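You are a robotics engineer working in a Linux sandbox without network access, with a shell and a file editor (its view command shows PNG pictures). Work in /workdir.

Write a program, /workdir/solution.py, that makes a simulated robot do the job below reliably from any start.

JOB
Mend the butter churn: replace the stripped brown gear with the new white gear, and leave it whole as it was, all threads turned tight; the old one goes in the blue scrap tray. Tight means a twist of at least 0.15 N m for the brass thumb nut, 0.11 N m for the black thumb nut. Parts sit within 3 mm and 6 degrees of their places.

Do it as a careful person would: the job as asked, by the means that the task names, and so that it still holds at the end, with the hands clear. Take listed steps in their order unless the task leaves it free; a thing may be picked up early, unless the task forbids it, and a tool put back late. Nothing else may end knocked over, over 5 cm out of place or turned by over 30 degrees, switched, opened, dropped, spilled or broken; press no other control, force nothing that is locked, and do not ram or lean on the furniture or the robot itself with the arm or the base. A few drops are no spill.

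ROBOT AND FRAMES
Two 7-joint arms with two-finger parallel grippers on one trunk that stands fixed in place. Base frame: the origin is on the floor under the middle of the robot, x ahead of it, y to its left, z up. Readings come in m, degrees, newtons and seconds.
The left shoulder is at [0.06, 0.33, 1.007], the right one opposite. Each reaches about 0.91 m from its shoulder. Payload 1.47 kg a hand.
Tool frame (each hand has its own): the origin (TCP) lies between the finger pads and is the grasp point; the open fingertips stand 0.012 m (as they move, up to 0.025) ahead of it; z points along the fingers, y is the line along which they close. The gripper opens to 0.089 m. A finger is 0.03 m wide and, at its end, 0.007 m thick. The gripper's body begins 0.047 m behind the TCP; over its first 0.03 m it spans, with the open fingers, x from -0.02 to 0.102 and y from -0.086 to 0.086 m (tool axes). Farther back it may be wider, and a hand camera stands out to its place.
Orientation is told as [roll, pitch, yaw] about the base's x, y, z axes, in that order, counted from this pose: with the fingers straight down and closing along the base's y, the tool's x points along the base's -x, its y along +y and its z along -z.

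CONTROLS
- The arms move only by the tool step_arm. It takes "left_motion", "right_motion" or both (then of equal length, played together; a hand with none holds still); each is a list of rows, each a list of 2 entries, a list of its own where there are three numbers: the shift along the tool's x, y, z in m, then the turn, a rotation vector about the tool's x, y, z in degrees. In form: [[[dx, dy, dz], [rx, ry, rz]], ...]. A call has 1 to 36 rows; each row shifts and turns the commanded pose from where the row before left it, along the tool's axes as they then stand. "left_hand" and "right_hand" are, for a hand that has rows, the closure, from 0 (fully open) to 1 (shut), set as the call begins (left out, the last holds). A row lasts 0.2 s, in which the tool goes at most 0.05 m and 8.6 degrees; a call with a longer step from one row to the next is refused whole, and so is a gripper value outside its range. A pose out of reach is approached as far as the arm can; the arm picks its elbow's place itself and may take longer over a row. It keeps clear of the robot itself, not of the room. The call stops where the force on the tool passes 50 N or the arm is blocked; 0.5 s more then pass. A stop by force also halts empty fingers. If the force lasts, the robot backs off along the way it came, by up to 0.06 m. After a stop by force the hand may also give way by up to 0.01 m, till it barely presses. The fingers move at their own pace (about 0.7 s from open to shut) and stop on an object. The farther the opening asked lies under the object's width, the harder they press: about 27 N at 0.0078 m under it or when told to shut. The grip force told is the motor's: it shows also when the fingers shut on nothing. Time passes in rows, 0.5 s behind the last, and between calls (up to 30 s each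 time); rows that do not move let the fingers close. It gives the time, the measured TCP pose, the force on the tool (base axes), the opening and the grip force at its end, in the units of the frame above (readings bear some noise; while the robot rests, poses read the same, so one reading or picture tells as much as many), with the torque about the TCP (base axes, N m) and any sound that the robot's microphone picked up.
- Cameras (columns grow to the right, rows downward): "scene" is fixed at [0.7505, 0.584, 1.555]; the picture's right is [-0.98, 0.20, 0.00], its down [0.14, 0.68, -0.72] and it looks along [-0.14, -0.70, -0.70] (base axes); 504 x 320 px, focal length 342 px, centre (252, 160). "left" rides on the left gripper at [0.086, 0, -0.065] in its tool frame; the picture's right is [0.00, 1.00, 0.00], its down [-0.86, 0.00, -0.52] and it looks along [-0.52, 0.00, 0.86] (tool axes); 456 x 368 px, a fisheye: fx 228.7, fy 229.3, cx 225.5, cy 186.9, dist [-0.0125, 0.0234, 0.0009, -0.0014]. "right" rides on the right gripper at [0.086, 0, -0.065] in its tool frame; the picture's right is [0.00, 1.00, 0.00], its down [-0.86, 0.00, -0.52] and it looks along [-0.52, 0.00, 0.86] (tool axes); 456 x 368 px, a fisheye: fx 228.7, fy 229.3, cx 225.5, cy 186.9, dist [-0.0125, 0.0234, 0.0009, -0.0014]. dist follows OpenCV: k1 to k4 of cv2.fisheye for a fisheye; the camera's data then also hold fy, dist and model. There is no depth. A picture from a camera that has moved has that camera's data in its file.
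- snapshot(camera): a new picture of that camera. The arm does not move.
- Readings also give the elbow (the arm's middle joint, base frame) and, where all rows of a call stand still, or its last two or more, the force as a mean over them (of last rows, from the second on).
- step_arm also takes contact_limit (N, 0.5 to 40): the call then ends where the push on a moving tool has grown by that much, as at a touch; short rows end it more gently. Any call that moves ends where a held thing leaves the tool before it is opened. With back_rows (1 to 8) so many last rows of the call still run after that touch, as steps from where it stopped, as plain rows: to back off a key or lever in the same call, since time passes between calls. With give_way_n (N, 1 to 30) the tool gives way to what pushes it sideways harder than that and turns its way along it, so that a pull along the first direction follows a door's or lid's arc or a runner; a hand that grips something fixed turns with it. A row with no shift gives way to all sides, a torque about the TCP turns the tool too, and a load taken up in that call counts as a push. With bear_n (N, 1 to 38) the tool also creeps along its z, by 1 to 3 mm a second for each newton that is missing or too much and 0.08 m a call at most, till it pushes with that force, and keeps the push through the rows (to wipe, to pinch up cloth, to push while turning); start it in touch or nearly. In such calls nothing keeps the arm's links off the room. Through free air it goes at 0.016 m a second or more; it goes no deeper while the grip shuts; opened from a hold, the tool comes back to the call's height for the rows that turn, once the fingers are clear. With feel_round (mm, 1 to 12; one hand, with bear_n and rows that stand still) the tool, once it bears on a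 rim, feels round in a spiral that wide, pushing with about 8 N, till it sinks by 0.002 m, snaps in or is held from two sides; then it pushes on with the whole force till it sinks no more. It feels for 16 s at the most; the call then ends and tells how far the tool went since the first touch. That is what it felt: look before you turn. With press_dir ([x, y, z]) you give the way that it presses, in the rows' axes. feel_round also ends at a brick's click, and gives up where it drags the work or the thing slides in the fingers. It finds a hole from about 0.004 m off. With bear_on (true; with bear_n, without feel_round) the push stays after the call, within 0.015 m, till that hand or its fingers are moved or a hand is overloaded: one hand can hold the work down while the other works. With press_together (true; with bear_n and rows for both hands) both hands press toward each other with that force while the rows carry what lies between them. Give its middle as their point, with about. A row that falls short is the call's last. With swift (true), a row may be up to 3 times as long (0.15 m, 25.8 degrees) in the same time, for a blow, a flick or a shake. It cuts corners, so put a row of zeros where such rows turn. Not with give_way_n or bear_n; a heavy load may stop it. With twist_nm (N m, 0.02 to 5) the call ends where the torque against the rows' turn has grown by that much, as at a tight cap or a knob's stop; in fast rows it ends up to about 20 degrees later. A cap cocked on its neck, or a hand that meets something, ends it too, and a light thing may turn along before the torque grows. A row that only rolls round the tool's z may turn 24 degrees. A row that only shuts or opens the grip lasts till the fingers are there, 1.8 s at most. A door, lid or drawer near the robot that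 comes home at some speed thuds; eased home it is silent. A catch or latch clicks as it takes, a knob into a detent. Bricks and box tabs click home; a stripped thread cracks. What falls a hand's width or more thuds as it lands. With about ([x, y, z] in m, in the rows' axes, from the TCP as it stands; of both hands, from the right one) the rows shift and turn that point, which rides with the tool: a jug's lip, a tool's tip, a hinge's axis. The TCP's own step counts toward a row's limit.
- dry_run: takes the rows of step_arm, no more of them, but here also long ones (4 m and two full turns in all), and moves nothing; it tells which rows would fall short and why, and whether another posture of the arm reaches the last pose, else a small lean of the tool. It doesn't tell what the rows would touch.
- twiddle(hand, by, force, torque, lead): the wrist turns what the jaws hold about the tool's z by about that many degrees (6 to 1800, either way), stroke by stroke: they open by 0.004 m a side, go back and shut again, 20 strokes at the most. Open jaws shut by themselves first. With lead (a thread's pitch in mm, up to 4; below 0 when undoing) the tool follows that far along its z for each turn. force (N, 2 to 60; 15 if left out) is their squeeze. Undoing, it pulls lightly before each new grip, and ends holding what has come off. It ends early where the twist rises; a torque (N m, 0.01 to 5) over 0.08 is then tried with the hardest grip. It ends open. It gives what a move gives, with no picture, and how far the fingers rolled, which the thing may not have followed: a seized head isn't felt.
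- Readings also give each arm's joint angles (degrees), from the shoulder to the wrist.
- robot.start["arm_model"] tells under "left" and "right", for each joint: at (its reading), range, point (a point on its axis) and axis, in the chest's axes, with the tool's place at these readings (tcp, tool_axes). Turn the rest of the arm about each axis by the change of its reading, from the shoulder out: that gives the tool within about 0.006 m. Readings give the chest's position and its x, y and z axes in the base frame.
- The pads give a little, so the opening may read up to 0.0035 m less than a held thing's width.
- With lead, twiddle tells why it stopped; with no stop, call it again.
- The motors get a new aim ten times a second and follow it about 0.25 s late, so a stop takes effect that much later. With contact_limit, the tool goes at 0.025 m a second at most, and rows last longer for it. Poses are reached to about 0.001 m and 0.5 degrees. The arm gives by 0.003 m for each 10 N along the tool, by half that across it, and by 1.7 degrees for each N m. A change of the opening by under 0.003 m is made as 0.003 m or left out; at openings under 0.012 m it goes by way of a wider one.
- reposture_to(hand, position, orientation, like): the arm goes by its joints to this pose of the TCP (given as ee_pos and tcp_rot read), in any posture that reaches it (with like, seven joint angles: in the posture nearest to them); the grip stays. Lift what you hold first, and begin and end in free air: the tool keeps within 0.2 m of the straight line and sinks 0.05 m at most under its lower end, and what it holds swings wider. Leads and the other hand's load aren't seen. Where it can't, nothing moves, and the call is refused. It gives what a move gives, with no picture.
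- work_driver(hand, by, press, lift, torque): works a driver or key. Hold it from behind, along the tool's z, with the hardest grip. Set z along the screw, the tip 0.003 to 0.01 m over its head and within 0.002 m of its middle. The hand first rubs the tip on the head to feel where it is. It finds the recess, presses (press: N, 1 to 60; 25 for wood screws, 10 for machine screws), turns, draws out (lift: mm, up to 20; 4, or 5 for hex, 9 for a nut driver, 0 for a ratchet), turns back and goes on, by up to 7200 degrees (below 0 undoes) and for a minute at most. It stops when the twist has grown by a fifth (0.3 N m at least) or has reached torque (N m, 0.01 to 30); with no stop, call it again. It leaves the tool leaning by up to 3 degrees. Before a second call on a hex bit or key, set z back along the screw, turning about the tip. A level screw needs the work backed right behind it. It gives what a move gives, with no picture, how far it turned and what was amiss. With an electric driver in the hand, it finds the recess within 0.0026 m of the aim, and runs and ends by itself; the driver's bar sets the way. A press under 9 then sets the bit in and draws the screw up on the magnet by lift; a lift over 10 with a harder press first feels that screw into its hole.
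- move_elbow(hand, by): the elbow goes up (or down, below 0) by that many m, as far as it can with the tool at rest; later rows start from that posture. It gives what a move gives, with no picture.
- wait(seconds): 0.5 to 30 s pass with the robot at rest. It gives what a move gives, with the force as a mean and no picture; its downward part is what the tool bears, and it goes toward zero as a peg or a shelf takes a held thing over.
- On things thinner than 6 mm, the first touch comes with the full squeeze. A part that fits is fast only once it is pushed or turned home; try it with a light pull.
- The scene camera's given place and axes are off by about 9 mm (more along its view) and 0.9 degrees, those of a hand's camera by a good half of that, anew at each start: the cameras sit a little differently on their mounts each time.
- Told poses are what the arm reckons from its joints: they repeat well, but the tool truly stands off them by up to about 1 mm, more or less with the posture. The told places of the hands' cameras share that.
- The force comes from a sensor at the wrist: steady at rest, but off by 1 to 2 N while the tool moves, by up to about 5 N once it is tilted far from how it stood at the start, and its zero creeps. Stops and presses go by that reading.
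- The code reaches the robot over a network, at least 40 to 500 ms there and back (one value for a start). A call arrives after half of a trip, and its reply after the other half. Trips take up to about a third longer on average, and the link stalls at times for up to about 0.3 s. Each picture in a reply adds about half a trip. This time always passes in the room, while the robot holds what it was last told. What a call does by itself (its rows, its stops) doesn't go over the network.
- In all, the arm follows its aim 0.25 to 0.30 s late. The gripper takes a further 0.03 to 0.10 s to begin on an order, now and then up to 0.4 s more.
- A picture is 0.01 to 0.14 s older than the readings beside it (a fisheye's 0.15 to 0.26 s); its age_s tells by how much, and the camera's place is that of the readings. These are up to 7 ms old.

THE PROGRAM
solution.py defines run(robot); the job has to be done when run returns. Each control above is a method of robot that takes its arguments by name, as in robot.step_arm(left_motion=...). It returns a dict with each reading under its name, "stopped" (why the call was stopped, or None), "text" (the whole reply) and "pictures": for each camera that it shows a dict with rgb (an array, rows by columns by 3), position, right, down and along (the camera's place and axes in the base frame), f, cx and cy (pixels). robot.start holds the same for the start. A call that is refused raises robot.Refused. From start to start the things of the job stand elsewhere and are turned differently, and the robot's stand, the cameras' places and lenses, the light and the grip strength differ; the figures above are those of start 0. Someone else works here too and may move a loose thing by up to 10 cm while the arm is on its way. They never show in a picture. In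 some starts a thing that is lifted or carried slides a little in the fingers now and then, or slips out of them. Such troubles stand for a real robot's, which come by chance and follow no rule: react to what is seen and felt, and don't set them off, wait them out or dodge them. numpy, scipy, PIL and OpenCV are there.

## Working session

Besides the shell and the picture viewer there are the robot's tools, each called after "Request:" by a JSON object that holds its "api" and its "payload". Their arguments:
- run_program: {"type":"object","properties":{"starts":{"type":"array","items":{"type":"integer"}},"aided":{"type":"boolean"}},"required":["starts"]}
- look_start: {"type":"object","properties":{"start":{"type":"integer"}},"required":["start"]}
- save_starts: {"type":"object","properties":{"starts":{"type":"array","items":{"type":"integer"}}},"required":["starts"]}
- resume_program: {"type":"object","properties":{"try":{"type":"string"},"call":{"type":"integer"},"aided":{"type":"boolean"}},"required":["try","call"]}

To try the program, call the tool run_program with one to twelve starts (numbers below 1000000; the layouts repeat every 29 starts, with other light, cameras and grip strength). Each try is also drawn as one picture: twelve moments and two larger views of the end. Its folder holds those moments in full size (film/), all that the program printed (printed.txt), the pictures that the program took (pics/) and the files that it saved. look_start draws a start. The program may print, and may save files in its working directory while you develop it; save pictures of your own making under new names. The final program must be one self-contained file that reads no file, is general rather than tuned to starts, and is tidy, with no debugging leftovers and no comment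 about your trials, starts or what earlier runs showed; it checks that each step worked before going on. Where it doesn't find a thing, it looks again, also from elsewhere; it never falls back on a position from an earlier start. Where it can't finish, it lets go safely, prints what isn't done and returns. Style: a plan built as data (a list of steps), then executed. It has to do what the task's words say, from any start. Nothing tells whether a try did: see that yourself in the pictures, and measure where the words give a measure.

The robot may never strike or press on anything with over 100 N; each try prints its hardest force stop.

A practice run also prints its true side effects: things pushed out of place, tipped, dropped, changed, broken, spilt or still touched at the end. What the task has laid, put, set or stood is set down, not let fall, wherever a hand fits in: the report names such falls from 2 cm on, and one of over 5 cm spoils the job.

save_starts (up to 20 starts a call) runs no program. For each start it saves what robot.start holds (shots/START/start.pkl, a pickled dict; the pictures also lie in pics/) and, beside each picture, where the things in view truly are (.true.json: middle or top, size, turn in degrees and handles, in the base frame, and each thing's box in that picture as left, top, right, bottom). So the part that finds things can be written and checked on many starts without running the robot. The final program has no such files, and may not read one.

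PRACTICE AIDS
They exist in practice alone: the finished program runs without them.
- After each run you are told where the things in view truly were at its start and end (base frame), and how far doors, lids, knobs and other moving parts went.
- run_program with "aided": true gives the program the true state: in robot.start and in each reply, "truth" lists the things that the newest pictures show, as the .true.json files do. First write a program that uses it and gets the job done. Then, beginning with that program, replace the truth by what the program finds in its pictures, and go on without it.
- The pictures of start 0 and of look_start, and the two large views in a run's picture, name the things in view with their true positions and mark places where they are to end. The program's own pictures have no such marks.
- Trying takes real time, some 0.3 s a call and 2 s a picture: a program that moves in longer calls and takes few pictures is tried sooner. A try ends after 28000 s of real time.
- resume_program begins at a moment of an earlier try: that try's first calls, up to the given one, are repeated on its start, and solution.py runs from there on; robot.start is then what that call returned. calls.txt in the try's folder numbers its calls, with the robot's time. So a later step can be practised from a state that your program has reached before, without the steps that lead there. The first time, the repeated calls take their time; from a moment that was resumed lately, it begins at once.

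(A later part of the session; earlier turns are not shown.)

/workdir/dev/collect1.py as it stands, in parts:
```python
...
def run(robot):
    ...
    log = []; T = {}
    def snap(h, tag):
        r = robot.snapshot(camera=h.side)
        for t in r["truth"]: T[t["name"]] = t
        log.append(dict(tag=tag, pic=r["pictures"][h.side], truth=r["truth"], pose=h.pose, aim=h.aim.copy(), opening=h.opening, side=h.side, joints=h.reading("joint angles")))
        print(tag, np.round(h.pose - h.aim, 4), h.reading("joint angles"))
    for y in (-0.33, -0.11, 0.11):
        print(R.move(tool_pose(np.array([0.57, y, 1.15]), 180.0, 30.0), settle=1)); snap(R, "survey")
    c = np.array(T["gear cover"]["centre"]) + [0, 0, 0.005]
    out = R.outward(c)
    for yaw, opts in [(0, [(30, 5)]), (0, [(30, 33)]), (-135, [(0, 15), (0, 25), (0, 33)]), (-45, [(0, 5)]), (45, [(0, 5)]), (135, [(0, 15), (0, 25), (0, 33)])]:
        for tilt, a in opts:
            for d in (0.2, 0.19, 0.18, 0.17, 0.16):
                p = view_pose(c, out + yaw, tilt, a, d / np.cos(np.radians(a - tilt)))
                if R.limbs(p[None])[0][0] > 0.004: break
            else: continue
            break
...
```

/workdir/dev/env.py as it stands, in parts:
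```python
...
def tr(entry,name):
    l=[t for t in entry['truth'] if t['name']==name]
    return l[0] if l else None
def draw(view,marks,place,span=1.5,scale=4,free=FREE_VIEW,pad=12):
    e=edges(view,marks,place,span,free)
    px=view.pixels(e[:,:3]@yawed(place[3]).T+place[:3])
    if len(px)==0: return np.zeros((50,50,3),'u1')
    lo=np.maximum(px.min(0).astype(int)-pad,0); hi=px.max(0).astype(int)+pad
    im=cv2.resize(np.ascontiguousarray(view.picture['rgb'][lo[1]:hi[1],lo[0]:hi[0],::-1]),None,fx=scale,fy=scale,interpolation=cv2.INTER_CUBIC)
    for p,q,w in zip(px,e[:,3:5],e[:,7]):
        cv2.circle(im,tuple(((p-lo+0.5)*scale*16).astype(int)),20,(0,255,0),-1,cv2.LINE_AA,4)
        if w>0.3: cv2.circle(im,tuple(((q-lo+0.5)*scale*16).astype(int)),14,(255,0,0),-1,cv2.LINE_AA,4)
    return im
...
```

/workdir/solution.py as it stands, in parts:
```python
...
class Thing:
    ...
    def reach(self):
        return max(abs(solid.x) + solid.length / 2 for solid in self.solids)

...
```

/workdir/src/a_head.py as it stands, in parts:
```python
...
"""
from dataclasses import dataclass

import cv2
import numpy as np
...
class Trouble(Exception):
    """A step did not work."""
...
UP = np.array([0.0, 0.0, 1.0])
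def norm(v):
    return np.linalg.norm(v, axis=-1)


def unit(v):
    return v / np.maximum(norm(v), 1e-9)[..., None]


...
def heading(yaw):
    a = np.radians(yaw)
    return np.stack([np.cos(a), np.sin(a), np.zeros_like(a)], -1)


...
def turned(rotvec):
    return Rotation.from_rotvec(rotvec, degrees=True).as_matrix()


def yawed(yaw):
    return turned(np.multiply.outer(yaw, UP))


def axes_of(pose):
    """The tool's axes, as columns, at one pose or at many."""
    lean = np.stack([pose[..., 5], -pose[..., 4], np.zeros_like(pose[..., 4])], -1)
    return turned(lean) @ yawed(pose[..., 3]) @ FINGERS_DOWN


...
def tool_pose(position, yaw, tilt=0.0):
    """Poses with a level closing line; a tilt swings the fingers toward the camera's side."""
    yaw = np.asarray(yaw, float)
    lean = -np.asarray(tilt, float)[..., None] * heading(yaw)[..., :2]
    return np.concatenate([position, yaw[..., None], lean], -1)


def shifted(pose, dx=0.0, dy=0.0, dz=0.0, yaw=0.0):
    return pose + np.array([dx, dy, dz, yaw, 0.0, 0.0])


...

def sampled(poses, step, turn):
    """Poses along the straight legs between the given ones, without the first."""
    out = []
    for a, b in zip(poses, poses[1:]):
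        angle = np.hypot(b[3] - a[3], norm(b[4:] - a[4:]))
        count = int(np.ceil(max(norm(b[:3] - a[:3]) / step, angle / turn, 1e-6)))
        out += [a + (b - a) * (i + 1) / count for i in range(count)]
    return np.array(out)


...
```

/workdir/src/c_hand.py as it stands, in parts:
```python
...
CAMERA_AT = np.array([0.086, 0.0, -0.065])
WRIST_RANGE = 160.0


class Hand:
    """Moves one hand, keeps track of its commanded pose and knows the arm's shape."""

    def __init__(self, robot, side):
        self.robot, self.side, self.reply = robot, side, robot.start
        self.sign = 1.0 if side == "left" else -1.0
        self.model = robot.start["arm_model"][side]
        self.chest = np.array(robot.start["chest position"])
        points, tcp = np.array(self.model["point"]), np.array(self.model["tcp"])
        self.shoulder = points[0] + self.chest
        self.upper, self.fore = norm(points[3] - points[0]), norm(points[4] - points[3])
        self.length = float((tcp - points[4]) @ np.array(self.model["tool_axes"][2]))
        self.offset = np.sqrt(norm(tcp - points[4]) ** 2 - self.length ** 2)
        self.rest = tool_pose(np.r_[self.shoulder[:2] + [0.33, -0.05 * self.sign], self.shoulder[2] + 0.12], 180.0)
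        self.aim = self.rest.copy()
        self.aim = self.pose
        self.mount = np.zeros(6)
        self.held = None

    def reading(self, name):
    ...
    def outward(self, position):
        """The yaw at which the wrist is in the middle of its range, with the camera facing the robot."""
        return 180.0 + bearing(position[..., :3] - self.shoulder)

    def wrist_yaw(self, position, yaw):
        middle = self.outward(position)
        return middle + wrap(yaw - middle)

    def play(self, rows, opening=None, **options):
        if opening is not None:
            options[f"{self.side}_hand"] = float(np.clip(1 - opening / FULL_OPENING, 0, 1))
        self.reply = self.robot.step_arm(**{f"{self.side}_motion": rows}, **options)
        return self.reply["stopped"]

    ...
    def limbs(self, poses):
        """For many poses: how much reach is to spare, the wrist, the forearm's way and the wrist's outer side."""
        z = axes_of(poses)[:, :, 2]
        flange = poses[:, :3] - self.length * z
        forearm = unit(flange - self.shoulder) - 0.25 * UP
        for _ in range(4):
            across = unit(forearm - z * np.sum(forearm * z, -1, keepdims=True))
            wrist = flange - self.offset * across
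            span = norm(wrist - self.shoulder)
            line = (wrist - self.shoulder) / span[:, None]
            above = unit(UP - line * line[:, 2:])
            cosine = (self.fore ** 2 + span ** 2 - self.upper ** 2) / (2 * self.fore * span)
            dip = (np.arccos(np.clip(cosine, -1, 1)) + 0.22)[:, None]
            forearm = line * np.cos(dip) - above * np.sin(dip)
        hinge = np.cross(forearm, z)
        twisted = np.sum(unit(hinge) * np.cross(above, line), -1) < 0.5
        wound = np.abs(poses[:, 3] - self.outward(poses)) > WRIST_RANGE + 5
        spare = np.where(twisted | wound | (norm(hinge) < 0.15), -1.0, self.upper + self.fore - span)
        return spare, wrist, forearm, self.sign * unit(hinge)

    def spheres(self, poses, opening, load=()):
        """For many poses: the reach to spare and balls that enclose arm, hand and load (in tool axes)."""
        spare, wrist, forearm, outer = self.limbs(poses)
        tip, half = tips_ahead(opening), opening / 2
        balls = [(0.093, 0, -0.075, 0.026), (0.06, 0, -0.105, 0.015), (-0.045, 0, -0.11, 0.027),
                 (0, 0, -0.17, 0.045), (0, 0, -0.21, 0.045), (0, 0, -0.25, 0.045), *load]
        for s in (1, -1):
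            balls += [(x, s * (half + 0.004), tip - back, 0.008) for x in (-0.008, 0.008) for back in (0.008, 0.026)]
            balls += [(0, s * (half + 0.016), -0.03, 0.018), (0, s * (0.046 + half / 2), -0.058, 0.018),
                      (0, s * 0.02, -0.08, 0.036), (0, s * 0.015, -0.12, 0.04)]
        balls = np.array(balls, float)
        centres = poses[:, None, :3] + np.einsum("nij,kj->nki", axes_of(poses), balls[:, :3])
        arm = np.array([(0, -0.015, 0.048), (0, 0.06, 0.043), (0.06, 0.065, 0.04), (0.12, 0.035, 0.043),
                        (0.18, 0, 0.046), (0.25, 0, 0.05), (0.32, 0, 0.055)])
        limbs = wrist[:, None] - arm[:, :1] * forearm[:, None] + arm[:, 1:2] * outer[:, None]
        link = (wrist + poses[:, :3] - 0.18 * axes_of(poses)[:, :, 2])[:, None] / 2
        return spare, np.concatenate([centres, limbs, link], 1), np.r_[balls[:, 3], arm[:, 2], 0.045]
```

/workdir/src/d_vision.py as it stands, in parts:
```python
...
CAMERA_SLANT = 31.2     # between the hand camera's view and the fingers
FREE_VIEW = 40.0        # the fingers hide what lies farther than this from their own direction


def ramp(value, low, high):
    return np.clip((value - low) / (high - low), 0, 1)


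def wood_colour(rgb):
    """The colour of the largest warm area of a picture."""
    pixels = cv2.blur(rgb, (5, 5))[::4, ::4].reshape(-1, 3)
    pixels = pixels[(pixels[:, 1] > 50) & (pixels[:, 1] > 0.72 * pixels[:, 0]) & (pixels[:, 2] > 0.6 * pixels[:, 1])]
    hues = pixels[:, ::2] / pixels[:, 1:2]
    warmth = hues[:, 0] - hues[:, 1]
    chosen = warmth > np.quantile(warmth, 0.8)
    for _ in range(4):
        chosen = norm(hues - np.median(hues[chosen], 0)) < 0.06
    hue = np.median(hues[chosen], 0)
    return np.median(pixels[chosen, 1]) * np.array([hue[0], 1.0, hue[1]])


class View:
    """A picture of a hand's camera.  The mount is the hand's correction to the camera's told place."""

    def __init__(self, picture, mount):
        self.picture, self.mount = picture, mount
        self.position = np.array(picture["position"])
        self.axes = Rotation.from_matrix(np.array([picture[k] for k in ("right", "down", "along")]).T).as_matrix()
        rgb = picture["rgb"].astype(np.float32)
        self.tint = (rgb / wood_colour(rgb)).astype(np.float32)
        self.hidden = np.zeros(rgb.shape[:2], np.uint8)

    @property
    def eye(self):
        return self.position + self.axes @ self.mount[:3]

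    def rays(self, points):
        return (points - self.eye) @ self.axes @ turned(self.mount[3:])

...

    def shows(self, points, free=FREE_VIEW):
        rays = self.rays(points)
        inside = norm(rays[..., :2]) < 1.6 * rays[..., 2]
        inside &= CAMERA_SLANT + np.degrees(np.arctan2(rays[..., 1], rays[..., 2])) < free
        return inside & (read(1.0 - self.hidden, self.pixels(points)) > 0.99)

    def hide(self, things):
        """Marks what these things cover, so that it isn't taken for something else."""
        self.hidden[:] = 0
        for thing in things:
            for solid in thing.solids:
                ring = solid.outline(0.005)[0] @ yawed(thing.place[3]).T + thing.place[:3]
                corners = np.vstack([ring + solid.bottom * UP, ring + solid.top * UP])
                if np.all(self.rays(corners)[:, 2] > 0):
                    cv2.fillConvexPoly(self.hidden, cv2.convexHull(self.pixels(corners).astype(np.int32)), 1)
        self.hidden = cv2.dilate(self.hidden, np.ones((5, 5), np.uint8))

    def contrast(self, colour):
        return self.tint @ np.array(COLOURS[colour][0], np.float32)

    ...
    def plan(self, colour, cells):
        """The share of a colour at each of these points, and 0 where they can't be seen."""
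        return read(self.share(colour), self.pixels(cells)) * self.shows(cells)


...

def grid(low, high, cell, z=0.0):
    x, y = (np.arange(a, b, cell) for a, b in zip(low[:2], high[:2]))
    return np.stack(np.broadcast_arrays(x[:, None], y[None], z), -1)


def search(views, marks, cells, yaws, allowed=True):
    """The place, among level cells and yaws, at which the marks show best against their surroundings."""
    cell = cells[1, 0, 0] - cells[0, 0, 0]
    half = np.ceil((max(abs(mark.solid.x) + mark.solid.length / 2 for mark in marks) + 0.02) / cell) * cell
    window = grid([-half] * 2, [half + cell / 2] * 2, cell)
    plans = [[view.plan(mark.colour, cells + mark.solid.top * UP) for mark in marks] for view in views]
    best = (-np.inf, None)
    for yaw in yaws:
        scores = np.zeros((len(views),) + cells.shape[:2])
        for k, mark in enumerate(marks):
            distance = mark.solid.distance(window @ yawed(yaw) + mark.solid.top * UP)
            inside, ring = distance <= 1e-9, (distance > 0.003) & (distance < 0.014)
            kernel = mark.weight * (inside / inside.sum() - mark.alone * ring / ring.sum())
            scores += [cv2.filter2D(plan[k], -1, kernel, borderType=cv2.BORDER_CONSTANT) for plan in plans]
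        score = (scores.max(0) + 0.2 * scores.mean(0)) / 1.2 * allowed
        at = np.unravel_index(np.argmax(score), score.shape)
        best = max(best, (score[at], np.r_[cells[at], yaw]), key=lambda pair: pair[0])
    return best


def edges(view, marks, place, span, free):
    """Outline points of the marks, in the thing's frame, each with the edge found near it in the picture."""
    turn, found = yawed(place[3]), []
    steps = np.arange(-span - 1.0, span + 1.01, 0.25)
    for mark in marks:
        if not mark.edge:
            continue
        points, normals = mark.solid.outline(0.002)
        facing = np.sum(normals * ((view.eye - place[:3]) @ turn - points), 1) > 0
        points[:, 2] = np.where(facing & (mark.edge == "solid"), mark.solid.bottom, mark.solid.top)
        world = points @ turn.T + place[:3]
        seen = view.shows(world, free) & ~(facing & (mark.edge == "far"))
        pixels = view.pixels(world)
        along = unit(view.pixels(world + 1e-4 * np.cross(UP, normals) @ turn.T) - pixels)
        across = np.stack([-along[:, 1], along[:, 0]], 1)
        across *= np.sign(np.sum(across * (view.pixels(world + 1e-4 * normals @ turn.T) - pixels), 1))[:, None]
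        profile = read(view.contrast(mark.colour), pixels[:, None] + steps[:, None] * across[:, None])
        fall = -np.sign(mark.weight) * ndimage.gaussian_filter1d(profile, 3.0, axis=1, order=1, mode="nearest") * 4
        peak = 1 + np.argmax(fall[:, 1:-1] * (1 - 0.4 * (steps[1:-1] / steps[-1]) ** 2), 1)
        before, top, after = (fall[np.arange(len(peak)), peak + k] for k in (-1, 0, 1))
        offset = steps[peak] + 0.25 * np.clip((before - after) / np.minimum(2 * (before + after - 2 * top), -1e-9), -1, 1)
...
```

```bash
cd /workdir && cat > src/b_things.py <<'E'
# ---------------------------------------------------------------- the things of the job


@dataclass(frozen=True)
class Solid:
    """An upright prism with rounded corners; its middle lies x along the thing's own axis."""
    x: float
    length: float
    width: float
    corner: float
    bottom: float
    top: float

    def outline(self, spacing):
        """Points round its outline, and their outward normals."""
        a, b, r = self.length / 2 - self.corner, self.width / 2 - self.corner, self.corner
        corners = np.array([(a, -b, 0), (a, b, 0), (-a, b, 0), (-a, -b, 0), (a, -b, 0)])
        points, normals = [], []
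        for k, (start, end) in enumerate(zip(corners, corners[1:])):
            side, arc = (int(np.ceil(length / spacing - 1e-6)) for length in (norm(end - start), np.pi / 2 * r))
            points += [start + (end - start) * (i + 0.5) / side for i in range(side)] + [end] * arc
            normals += [90.0 * k] * side + [90.0 * (k + (i + 0.5) / arc) for i in range(arc)]
        normals = heading(np.array(normals))
        return np.array(points) + r * normals + [self.x, 0.0, 0.0], normals

    def shell(self, spacing):
        ring = self.outline(spacing)[0]
        return np.vstack([ring + self.bottom * UP, ring + self.top * UP])

    def distance(self, points):
        """Signed distance of points that are given in the thing's frame."""
        x = np.abs(points[..., 0] - self.x) - self.length / 2 + self.corner
        y = np.abs(points[..., 1]) - self.width / 2 + self.corner
        flat = np.hypot(np.maximum(x, 0), np.maximum(y, 0)) + np.minimum(np.maximum(x, y), 0) - self.corner
        high = np.maximum(points[..., 2] - self.top, self.bottom - points[..., 2])
        return np.hypot(np.maximum(flat, 0), np.maximum(high, 0)) + np.minimum(np.maximum(flat, high), 0)


def cylinder(diameter, bottom, top, x=0.0):
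    return Solid(x, diameter, diameter, diameter / 2, bottom, top)


@dataclass(frozen=True)
class Mark:
    """A coloured piece of a thing, as the cameras see it."""
    solid: Solid
    colour: str
    weight: float = 1.0     # its part in the thing's score; below 0 where the colour is missing
    edge: str = "solid"     # the edge that stands out: all the "solid", its "far" side, its "top" face, or none


@dataclass(eq=False)
class Thing:
    name: str
    solids: tuple
    marks: tuple
    round: bool = False
    width: float = 0.0      # between the fingers, which take it round its own origin
    grip_z: float = 0.0     # height of the TCP over its foot
    seat: tuple = ()        # x and z of its foot on the churn
    lift: float = 0.0       # how far it rises from its seat till it is free
    pitch: float = 0.0
    tight: float = 0.0
    where: str = "churn"    # or "table", "hand", "tray"
    place: np.ndarray = None

    @property
    def height(self):
        return max(solid.top for solid in self.solids)

    @property
    def radius(self):
        return max(abs(solid.x) + solid.length / 2 for solid in self.solids)

    def shell(self, spacing):
        return np.vstack([solid.shell(spacing) for solid in self.solids])

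    def distance(self, points):
        points = (points - self.place[:3]) @ yawed(self.place[3])
        return np.min([solid.distance(points) for solid in self.solids], 0)


STUD_X, POST_X = -0.0315, 0.0315
JAR, LID = Solid(0.0, 0.116, 0.116, 0.025, 0.0, 0.135), cylinder(0.098, 0.135, 0.154)
HOUSING = Solid(0.0075, 0.108, 0.058, 0.010, 0.154, 0.172)
COVERED = Solid(0.0075, 0.108, 0.058, 0.010, 0.172, 0.182)
HANDLE = Solid(-0.092, 0.07, 0.018, 0.0, 0.15, 0.168)
STUD, POST = cylinder(0.005, 0.182, 0.191, STUD_X), cylinder(0.006, 0.172, 0.230, POST_X)
TRAY, TRAY_FLOOR = Solid(0.0, 0.11, 0.09, 0.014, 0.0, 0.022), 0.004
DISC, SHAFT = cylinder(0.047, 0.0, 0.008), cylinder(0.0205, 0.008, 0.045)
SQUARE = Solid(0.0, 0.014, 0.014, 0.0, 0.045, 0.060)
COVER = Solid(0.0, 0.108, 0.058, 0.010, 0.0, 0.010)
HUB, ARM = cylinder(0.03, 0.0, 0.016), Solid(0.036, 0.042, 0.014, 0.0, 0.0, 0.006)
KNOB = cylinder(0.02, 0.012, 0.042, 0.067)
BRASS, BLACK = cylinder(0.024, 0.0, 0.015), cylinder(0.025, 0.0, 0.016)


def make_things():
    gear = dict(solids=(DISC, SHAFT, SQUARE), round=True, width=0.0205, grip_z=0.046, seat=(POST_X, 0.160), lift=0.070)
    nut = dict(round=True, grip_z=0.028, lift=0.009)
    things = [
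        Thing("churn", (JAR, LID, HOUSING, HANDLE, STUD, POST), (), where="table"),
        Thing("tray", (TRAY,), (Mark(TRAY, "blue"),), where="table"),
        Thing("white gear", marks=(Mark(DISC, "grey"), Mark(SHAFT, "grey", 0.0, "far")), where="table", **gear),
        Thing("brown gear", marks=(Mark(DISC, "amber"), Mark(SHAFT, "amber", 0.0, "far")), **gear),
        Thing("cover", (COVER,), (Mark(COVER, "red"), Mark(cylinder(0.016, 0.0, 0.005, 0.024), "red", -0.2, "")),
              width=0.058, grip_z=0.0235, seat=(HOUSING.x, HOUSING.top), lift=0.058),
        Thing("crank", (HUB, ARM, KNOB), (Mark(HUB, "grey", 0.5, "top"), Mark(ARM, "grey", 0.3, "top"),
                                          Mark(KNOB, "amber", 0.4)),
              width=0.03, grip_z=0.028, seat=(POST_X, 0.205), lift=0.025),
        Thing("brass nut", (BRASS,), (Mark(BRASS, "brass"),), width=0.024, seat=(STUD_X, 0.182),
              pitch=0.0008, tight=0.15, **nut),
        Thing("black nut", (BLACK,), (Mark(BLACK, "black"),), width=0.025, seat=(POST_X, 0.221),
              pitch=0.001, tight=0.11, **nut)]
    return {thing.name: thing for thing in things}
E
python3 - <<'E'
s=open('/workdir/src/a_head.py').read()
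s=s.replace('''def sampled(''','''def placed(points, place):
    """Points of a thing's frame in the base frame."""
    return points @ yawed(place[3]).T + place[:3]


def backed(poses, distance):
    """The poses drawn back along their fingers."""
    return poses - distance * np.concatenate([axes_of(poses)[..., 2], np.zeros_like(poses[..., :3])], -1)


def grid(low, high, cell, z=0.0):
    x, y = (np.arange(a, b, cell) for a, b in zip(low[:2], high[:2]))
    return np.stack(np.broadcast_arrays(x[:, None], y[None], z), -1)


def ramp(value, low, high):
    return np.clip((value - low) / (high - low), 0, 1)


def sampled(''')
s=s.replace("from dataclasses import dataclass\n","from dataclasses import dataclass\nfrom itertools import product\n")
open('/workdir/src/a_head.py','w').write(s)
s=open('/workdir/src/c_hand.py').read()
s=s.replace('''        self.mount = np.zeros(6)
        self.held = None
''','''        self.mount, self.calibrated = np.zeros(7), False
        self.held, self.hold, self.load = None, None, NO_LOAD
''')
s=s.replace('WRIST_RANGE = 160.0\n','WRIST_RANGE = 155.0\nNO_LOAD = np.zeros((0, 4))\n')
s=s.replace("WRIST_RANGE + 5","WRIST_RANGE + 10")
s=s.replace('''    def play(self''','''    def take(self, thing):
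        """Notes where in the hand a thing lies, from its place and the hand's pose."""
        pose = self.pose
        self.held, thing.where = thing, "hand"
        self.hold = np.r_[(thing.place[:3] - pose[:3]) @ yawed(pose[3]), thing.place[3] - pose[3], tilt_of(self.aim)]
        self.load = load_of(thing, thing.place, pose)

    def give_up(self, where):
        """Notes that the held thing is now elsewhere, at the place where the hand has it."""
        self.held.place, self.held.where = self.held_place, where
        self.held, self.load = None, NO_LOAD

    @property
    def held_place(self):
        pose = self.pose
        return np.r_[placed(self.hold[:3], pose), pose[3] + self.hold[3]]

    def poses_for(self, position, yaw):
        """The poses, at these yaws of the hand, that bring the held thing's foot to these positions."""
        return tool_pose(position - yawed(yaw) @ self.hold[:3], yaw, np.full_like(yaw, self.hold[4]))

    def play(self''')
s=s.replace('''class Hand:''','''def tilt_of(pose):
    return -float(pose[4:] @ heading(pose[3])[:2])


def load_of(thing, place, pose):
    """Small balls, in the tool's axes, round a thing that is held at this pose."""
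    points = (placed(thing.shell(0.012), place) - pose[:3]) @ axes_of(pose)
    return np.c_[points, np.full(len(points), 0.001)]


class Hand:''')
s=s.replace("def spheres(self, poses, opening, load=()):","def spheres(self, poses, opening, load):")
open('/workdir/src/c_hand.py','w').write(s)
s=open('/workdir/src/d_vision.py').read()
a=s.index('def ramp('); b=s.index('def wood_colour')
s=s[:a]+s[b:]
a=s.index('def grid('); 
s=s[:a]+'''def search(views, marks, cells, yaws, allowed=True):
    """The score and the place, among level cells and yaws, at which the marks stand out best."""
    marks = [mark for mark in marks if mark.weight]
    cell = cells[1, 0, 0] - cells[0, 0, 0]
    half = np.ceil((max(abs(mark.solid.x) + mark.solid.length / 2 for mark in marks) + 0.015) / cell) * cell
    window = grid([-half] * 2, [half + cell / 2] * 2, cell)
    plans = [[view.plan(mark.colour, cells + mark.solid.top * UP) for mark in marks] for view in views]
    best = (-np.inf, None)
    for yaw in yaws:
        scores = np.zeros((len(views),) + cells.shape[:2])
        for k, mark in enumerate(marks):
            distance = mark.solid.distance(window @ yawed(yaw) + mark.solid.top * UP)
            inside, ring = distance <= 1e-9, (distance > 0.003) & (distance < 0.014)
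            kernel = mark.weight * (inside / inside.sum() - (mark.weight > 0) * ring / ring.sum())
            scores += [cv2.filter2D(plan[k], -1, kernel, borderType=cv2.BORDER_CONSTANT) for plan in plans]
        score = (0.7 * scores.max(0) + 0.3 * scores.mean(0)) * allowed
        at = np.unravel_index(np.argmax(score), score.shape)
        best = max(best, (score[at], np.r_[cells[at], yaw]), key=lambda pair: pair[0])
    return best


def edges(view, marks, place, span):
    """Rows of: outline point in the thing's frame, the edge found near it, the edge's normal and its weight."""
    turn, found = yawed(place[3]), []
    steps = np.arange(-span - 1.0, span + 1.01, 0.25)
    for mark in (mark for mark in marks if mark.edge):
        points, normals = mark.solid.outline(min(0.002, mark.solid.length / 8))
        facing = np.sum(normals * ((view.eye - place[:3]) @ turn - points), 1) > 0
        points[:, 2] = np.where(facing & (mark.edge == "solid"), mark.solid.bottom, mark.solid.top)
        world = placed(points, place)
        pixels = view.pixels(world)
        along = unit(view.pixels(world + 1e-4 * np.cross(UP, normals) @ turn.T) - pixels)
        across = np.stack([-along[:, 1], along[:, 0]], 1)
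        profile = read(view.contrast(mark.colour), pixels[:, None] + steps[:, None] * across[:, None])
        fall = ndimage.gaussian_filter1d(profile, 3.0, axis=1, order=1, mode="nearest") * (4 if mark.weight < 0 else -4)
        peak = 1 + np.argmax(fall[:, 1:-1] * (1 - 0.4 * (steps[1:-1] / steps[-1]) ** 2), 1)
        before, top, after = (fall[np.arange(len(peak)), peak + k] for k in (-1, 0, 1))
        bend = np.minimum(before + after - 2 * top, -1e-9)
        offset = steps[peak] + 0.25 * np.clip((before - after) / (2 * bend), -1, 1)
        weight = ramp(top, 0.01, 0.05) * (np.abs(offset) <= span)
        seen = view.shows(world) & ~(facing & (mark.edge == "far"))
        found.append(np.c_[points, pixels + offset[:, None] * across, across, weight][seen])
    return np.vstack(found)


def fit(views, marks, place, free=(0, 1, 3), spans=(5, 3, 1.5), calibrate=False):
    """Moves a place, and if asked the views' common mount, till the marks' outlines lie on edges.

    Gives the place and the share of the outlines that does so.
    """
    free, start, place, mount = list(free), place, place.copy(), views[0].mount
    scale = np.r_[np.array([0.01, 0.01, 0.01, 10.0])[free], MOUNT_SPREAD if calibrate else []]

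    def misses(x):
        place[free] = start[free] + (x * scale)[:len(free)]
        if calibrate:
            mount[:] = (x * scale)[len(free):]
        return np.concatenate([np.sum((view.pixels(placed(e[:, :3], place)) - e[:, 3:5]) * e[:, 5:7], 1)
                               for view, e in zip(views, found)]) - mount[6]

    x = np.r_[np.zeros(len(free)), mount if calibrate else []] / scale
    for span in spans:
        found = [edges(view, marks, place, span) for view in views]
        weights = np.concatenate([e[:, 7] for e in found])
        if weights.sum() < 6:
            return start, 0.0
        x = least_squares(lambda x: np.r_[misses(x) * weights, 0.5 * x], x, loss="soft_l1", f_scale=0.15 * span).x
        off = misses(x)
    return place, float(np.mean((np.abs(off) < 1.2) * weights))
'''
s=s.replace("turned(self.mount[3:])","turned(self.mount[3:6])")
s=s.replace('''FREE_VIEW = 40.0        # the fingers hide what lies farther than this from their own direction
''','''FREE_VIEW = 40.0        # the fingers hide what lies farther than this from their own direction
MOUNT_SPREAD = [0.005] * 3 + [0.5] * 3 + [0.3]
''')
s=s.replace('''    """A picture of a hand's camera.  The mount is the hand's correction to the camera's told place."""

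    def __init__(self, picture, mount):
        self.picture, self.mount = picture, mount
''','''    """A picture of a hand's camera.

    The mount corrects the camera's told place: a shift, a turn and the pixels by which blur eats into outlines.
    """

    def __init__(self, picture, mount, free=FREE_VIEW):
        self.picture, self.mount, self.free = picture, mount, free
''')
s=s.replace("def shows(self, points, free=FREE_VIEW):","def shows(self, points):").replace("rays[..., 2])) < free","rays[..., 2])) < self.free")
s=s.replace('''                ring = solid.outline(0.005)[0] @ yawed(thing.place[3]).T + thing.place[:3]
                corners = np.vstack([ring + solid.bottom * UP, ring + solid.top * UP])
''','''                corners = placed(solid.shell(0.005), thing.place)
''')
open('/workdir/src/d_vision.py','w').write(s)
E
cat > src/e_room.py <<'E'
# ---------------------------------------------------------------- room to move

CELL = 0.005
MAP_LOW, MAP_HIGH = np.array([0.25, -1.0]), np.array([1.3, 1.0])
MARGIN = 0.015          # wanted between the arm and everything else
LEAST_GAP = 0.003


class Room:
    """The table top and what stands on and round it; finds poses and paths that keep clear."""

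    def __init__(self, things):
        self.things = things
        self.table_z = self.inland = self.open = self.wall = None

    def cells(self):
        return grid(MAP_LOW, MAP_HIGH, CELL, self.table_z)

    def map_table(self, views):
        """Takes the wood that the views show for the table top.  Behind and beside it things may stand."""
        cells = self.cells()
        wood = np.max([view.plan("wood", cells) for view in views], 0) > 0.5
        labels, _ = ndimage.label(ndimage.binary_opening(wood, iterations=4))
        table = (labels == 1 + np.argmax(np.bincount(labels.ravel())[1:])).astype(np.uint8)
        hull = cv2.fillConvexPoly(np.zeros_like(table), cv2.convexHull(cv2.findNonZero(table)), 1)
        for thing in self.standing():
            table[norm(cells[..., :2] - thing.place[:2]) < thing.radius + 0.025] = 1
        table = ndimage.binary_fill_holes(table & hull)
        beside = ~table.any(0) & table.any(1)[:, None]
        blocked = ~table & (np.maximum.accumulate(table, 0) | beside)
        self.inland = CELL * ndimage.distance_transform_edt(table)
        self.open = CELL * (ndimage.distance_transform_edt(~blocked) - ndimage.distance_transform_edt(blocked))
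        self.wall = cells[0, table.sum(0) > 20, 1].min()

    @staticmethod
    def read(field, points):
        index = (points[..., :2] - MAP_LOW) / CELL
        return ndimage.map_coordinates(field, [index[..., 0], index[..., 1]], order=1, mode="nearest")

    def standing(self, ignore=()):
        return [t for t in self.things.values() if t.place is not None and t.where != "hand" and t not in ignore]

    def gaps(self, hand, poses, opening, load, ignore=()):
        """For many poses: how far arm, hand and load stay from everything; below 0 out of reach."""
        spare, centres, radii = hand.spheres(poses, opening, load)
        height = centres[..., 2] - self.table_z
        board = 0.94 * self.read(self.open, centres - 0.35 * height[..., None] * [1.0, 0.0, 0.0])
        gap = np.min([np.maximum(board, height - 0.3), centres[..., 1] - self.wall, height + 0.05], 0)
        for thing in self.standing(ignore):
            near = norm(centres - thing.place[:3] - thing.height / 2 * UP) < thing.radius + thing.height / 2 + 0.1
            gap[near] = np.minimum(gap[near], thing.distance(centres[near]))
        return np.where(spare > 0.001, np.minimum((gap - radii).min(1), 0.05), spare - 0.01)

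    def access(self, hand, poses, thing, load=NO_LOAD):
        """The gaps of open fingers that come down on a thing, or leave it, at these poses."""
        opening = wide_for(thing)
        ways = [poses, backed(poses, 0.03), backed(poses, 0.06), shifted(poses, dz=0.025)]
        return np.min([self.gaps(hand, way, opening, load, [thing]) for way in ways], 0)

    def route(self, hand, goal, opening, ignore=()):
        """Poses that lead the hand to the goal by a short and clear way."""
        def gaps(poses):
            return self.gaps(hand, poses, opening, hand.load, ignore)

        def vias(pose):
            inward = unit((hand.shoulder - pose[:3]) * [1, 1, 0])
            heights = {max(pose[2], z) for z in (pose[2] + 0.02, *(self.table_z + np.arange(0.12, 0.45, 0.06)))}
            poses = np.array([np.r_[(pose[:3] + pull * inward)[:2], z, pose[3:]]
                              for z in sorted({pose[2], *heights}) for pull in (0.0, 0.04, 0.09, 0.16)])
            return [0] + [k for k in np.flatnonzero(gaps(poses) > LEAST_GAP) if k], poses

        def length(a, b):
            return max(norm(b[:3] - a[:3]), 0.002 * norm(b[3:] - a[3:])) + 0.3 * norm(b[:3] - a[:3])

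        def penalty(a, b):
            key = (a.tobytes(), b.tobytes())
            if key not in known:
                poses = sampled([a, b], 0.01, 6.0)
                gap = gaps(poses)
                away = np.stack([norm(poses[:, :3] - end[:3]) for end in (start, goal)], 1)
                need = np.minimum(MARGIN, np.min(ends - 0.001 + 0.2 * away, 1))
                risky = np.any(gap < np.minimum(need, LEAST_GAP))
                off_table = (self.read(self.inland, poses) < 0.02).mean() * length(a, b) * (hand.held is not None)
                known[key] = np.inf if risky else 40 * np.max(need - gap, initial=0) + 2 * off_table
            return known[key]

        start, known, best = hand.aim, {}, (np.inf, None)
        ends = gaps(np.array([start, goal]))
        (firsts, leaving), (seconds, arriving) = vias(start), vias(goal)
        paths = [[start, leaving[i], arriving[k], goal] for i, k in product(firsts, seconds)]
        for cost, path in sorted(((sum(map(length, p, p[1:])), p) for p in paths), key=lambda pair: pair[0]):
            for a, b in [path[:2], path[2:], path[1:3]]:
                cost += penalty(a, b) if cost < best[0] else 0.0
            best = min(best, (cost, path[1:]), key=lambda pair: pair[0])
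        if best[1] is None:
            raise Trouble(f"the {hand.side} hand has no clear way")
        return best[1]

    def viewpoint(self, hand, thing, points, yaw, height):
        """A pose, near a yaw, from which the hand's camera sees these points of a thing from about overhead."""
        target = (points.min(0) + points.max(0)) / 2
        radial = unit((target - hand.shoulder) * [1, 1, 0])
        turn, lean, aside, back, extra = np.array(list(product(
            np.arange(-90, 91, 22.5), (0, 12, 24, 36), (0.02, 0.05, 0.09), (0, 0.04, 0.09, 0.15), (0, 0.04)))).T
        poses = np.c_[np.zeros((len(turn), 3)), hand.wrist_yaw(target, yaw + turn), lean[:, None] * radial[:2]]
        offset = -aside[:, None] * heading(poses[:, 3]) - back[:, None] * radial
        eyes = target + offset + (height + extra)[:, None] * UP
        poses[:, :3] = eyes - axes_of(poses) @ CAMERA_AT
        rays = np.einsum("nki,nij->nkj", points - eyes[:, None], axes_of(poses))
        angles = np.degrees(np.arctan2(-rays[..., 0], rays[..., 2]))
        cut = np.mean((angles < -11) | (angles > free_view(hand) - 2) | (np.abs(rays[..., 1]) > rays[..., 2]), 1)
        sight = points[None, ::4, None] + np.linspace(0, 1, 12)[:, None] * (eyes[:, None] - points[::4])[:, :, None]
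        others = [t for t in self.standing([thing]) if thing.where != "churn" and t.name == "churn"]
        hidden = sum(np.any(t.distance(sight) < 0.012, 2).mean(1) for t in others)
        cost = 8 * (cut + hidden) + 10 * norm(offset) + lean / 40 + np.abs(turn) / 60 + 5 * extra
        cost[self.gaps(hand, poses, hand.opening, hand.load) < MARGIN] = np.inf
        if not np.isfinite(cost.min()):
            raise Trouble(f"the {hand.side} hand can't get a view of the {thing.name}")
        return poses[np.argmin(cost)]

    def grasps(self, hand, thing, position, yaws, tilt, load=NO_LOAD):
        """Poses round a thing that stands at a position, each with a score that is above 0 where it has room."""
        poses = tool_pose(np.tile(position + thing.grip_z * UP, (len(yaws), 1)), hand.wrist_yaw(position, yaws),
                          np.full(len(yaws), tilt))
        turns = (0, -45, 45) if thing.round and not tilt else (0,)
        gap = np.min([self.access(hand, shifted(poses, yaw=turn), thing, load) for turn in turns], 0)
        ease = 0.01 * (1 - np.abs(poses[:, 3] - hand.outward(position)) / 180)
        return poses, np.where(gap > 0.006, np.minimum(gap, 0.03) + ease, 0.0)

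    def spots(self, hand, thing, near):
        """Free positions on the table within the upright hand's reach, the best first."""
        spots = self.cells()[::3, ::3].reshape(-1, 3)
        inland, span = self.read(self.inland, spots), norm(spots[:, :2] - hand.shoulder[:2])
        keep = (inland > 0.6 * thing.radius + 0.02) & (span < hand.upper + hand.fore + hand.offset - 0.012)
        spots, inland, span = spots[keep], inland[keep], span[keep]
        cost = 0.5 * norm(spots[:, :2] - near[:2]) + 2 * np.maximum(0.6 * thing.radius + 0.05 - inland, 0)
        cost += 2 * np.maximum(span - (hand.upper + hand.fore + 0.04), 0)
        for other in self.standing([thing]):
            distance = np.min([other.distance(spots + z * UP) for z in (0.0, 0.16)], 0) - 0.6 * thing.radius
            cost += np.where(distance > 0.025, 2 * np.maximum((0.1 if other.height > 0.05 else 0.05) - distance, 0), np.inf)
        return spots[np.argsort(cost)[:np.isfinite(cost).sum()]]


def wide_for(thing):
    return min(thing.width + 0.026, 0.086)


def free_view(hand):
    """The angle from the fingers' direction up to which neither they nor their load hide the view."""
    rays = hand.load[:, :3] - CAMERA_AT
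    return float(np.min(np.degrees(np.arctan2(-rays[:, 0], rays[:, 2])) - 2, initial=FREE_VIEW))
E
sed -i 's/def draw(view,marks,place,span=1.5,scale=4,free=FREE_VIEW,pad=12)/def draw(view,marks,place,span=1.5,scale=4,pad=12)/; s/e=edges(view,marks,place,span,free)/e=edges(view,marks,place,span)/' dev/env.py
cat > /tmp/tc2.py <<'E'
exec(open('/workdir/dev/env.py').read())
def mk(L=0.108,W=0.058,r=0.009,top=0.182): return [Mark(Solid(0.0075,L,W,r,0.172,top),'red',0.6,'far')]
for f in ['018_start0','018_start24']:
    log=pickle.load(open(f'/workdir/runs/{f}/log.pkl','rb'))['log']
    c=tr(log[4],'gear cover'); p0=np.r_[c['centre'][:2],0.74,c['yaw']]; p0[:3]-=0.0075*heading(p0[3])
    for L,W,r in [(0.108,0.058,0.010),(0.108,0.058,0.011),(0.1075,0.0575,0.011)]:
      for sel in (slice(0,9),[0,1,2,4,6,7],slice(4,9)):
        marks=mk(L,W,r); m=np.zeros(7); V=[View(e['pic'],m) for e in log if e['side']=='right']
        V=V[sel] if isinstance(sel,slice) else [V[i] for i in sel]
        pl,q=fit(V,marks,p0,free=(0,1,2,3),spans=(12,8,5,3,1.5,1.5),calibrate=True)
        res=[]
        for v in V:
            e=edges(v,marks,pl,1.5); d=np.sum((v.pixels(e[:,:3]@yawed(pl[3]).T+pl[:3])-e[:,3:5])*e[:,5:7],1)-m[6]; res+=list(d[e[:,7]>0.9])
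        print(f[4:],L,W,r,len(V),((pl-p0)*[1e3,1e3,1e3,1]).round(2),round(q,2),(m*[1e3,1e3,1e3,1,1,1,1]).round(2),'res',np.median(res).round(3),np.median(np.abs(res)).round(3))
E
python3 /tmp/tc2.py
```

```text
start0 0.108 0.058 0.01 9 [ 0.89 -0.36 -0.95 -0.1 ] 0.87 [-2.68  0.98 -0.79 -0.07 -0.07  0.21  0.17] res -0.014 0.141
start0 0.108 0.058 0.01 6 [ 0.78 -0.51 -1.56 -0.1 ] 0.92 [-2.65  0.99 -0.66 -0.08 -0.07  0.21  0.08] res -0.012 0.129
start0 0.108 0.058 0.01 5 [ 0.99 -0.35 -2.89 -0.17] 0.9 [-1.82  1.5  -0.58  0.14 -0.31  0.17 -0.16] res -0.012 0.16
start0 0.108 0.058 0.011 9 [ 0.87 -0.39 -0.82 -0.11] 0.87 [-2.74  0.98 -0.73 -0.07 -0.06  0.22  0.18] res -0.001 0.124
start0 0.108 0.058 0.011 6 [ 0.75 -0.55 -1.26 -0.1 ] 0.92 [-2.73  1.01 -0.63 -0.08 -0.05  0.21  0.11] res -0.009 0.119
start0 0.108 0.058 0.011 5 [ 0.95 -0.4  -2.17 -0.18] 0.9 [-1.96  1.47 -0.51  0.12 -0.28  0.18 -0.04] res -0.007 0.147
start0 0.1075 0.0575 0.011 9 [ 0.86 -0.39 -0.76 -0.08] 0.87 [-2.83  1.01 -0.68 -0.07 -0.03  0.2  -0.05] res -0.001 0.127
start0 0.1075 0.0575 0.011 6 [ 0.75 -0.57 -0.88 -0.07] 0.92 [-2.84  1.06 -0.62 -0.07 -0.01  0.19 -0.07] res -0.009 0.12
start0 0.1075 0.0575 0.011 5 [ 0.93 -0.41 -1.97 -0.17] 0.9 [-2.02  1.35 -0.53  0.08 -0.26  0.18 -0.28] res -0.006 0.136
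start24 0.108 0.058 0.01 9 [ 1.44  0.07 -0.73  0.07] 0.88 [ 5.26 -1.23  2.12 -0.58  0.14 -0.22  0.4 ] res -0.007 0.143
start24 0.108 0.058 0.01 6 [ 1.3   0.09 -1.84  0.09] 0.9 [ 5.04 -1.64  2.15 -0.7   0.18 -0.2   0.27] res -0.008 0.147
start24 0.108 0.058 0.01 5 [ 1.53  0.1  -2.18 -0.  ] 0.91 [ 5.84 -0.41  2.52 -0.28 -0.   -0.22  0.2 ] res -0.01 0.136
start24 0.108 0.058 0.011 9 [ 1.42  0.06 -0.64  0.08] 0.88 [ 5.19 -1.2   2.16 -0.58  0.16 -0.23  0.4 ] res 0.007 0.138
start24 0.108 0.058 0.011 6 [ 1.3   0.05 -1.42  0.09] 0.9 [ 5.03 -1.48  2.16 -0.66  0.19 -0.22  0.31] res 0.007 0.13
start24 0.108 0.058 0.011 5 [ 1.5   0.07 -1.74  0.  ] 0.91 [ 5.8  -0.74  2.48 -0.39  0.   -0.23  0.26] res -0.003 0.123
start24 0.1075 0.0575 0.011 9 [ 1.4   0.07 -0.65  0.11] 0.88 [ 5.22 -1.14  2.19 -0.57  0.15 -0.25  0.17] res -0.001 0.139
start24 0.1075 0.0575 0.011 6 [ 1.3   0.05 -1.06  0.11] 0.9 [ 5.1  -1.29  2.2  -0.61  0.17 -0.24  0.12] res -0.001 0.128
start24 0.1075 0.0575 0.011 5 [ 1.49  0.06 -1.55  0.02] 0.91 [ 5.78 -1.18  2.35 -0.52  0.   -0.23  0.02] res -0.002 0.113
```

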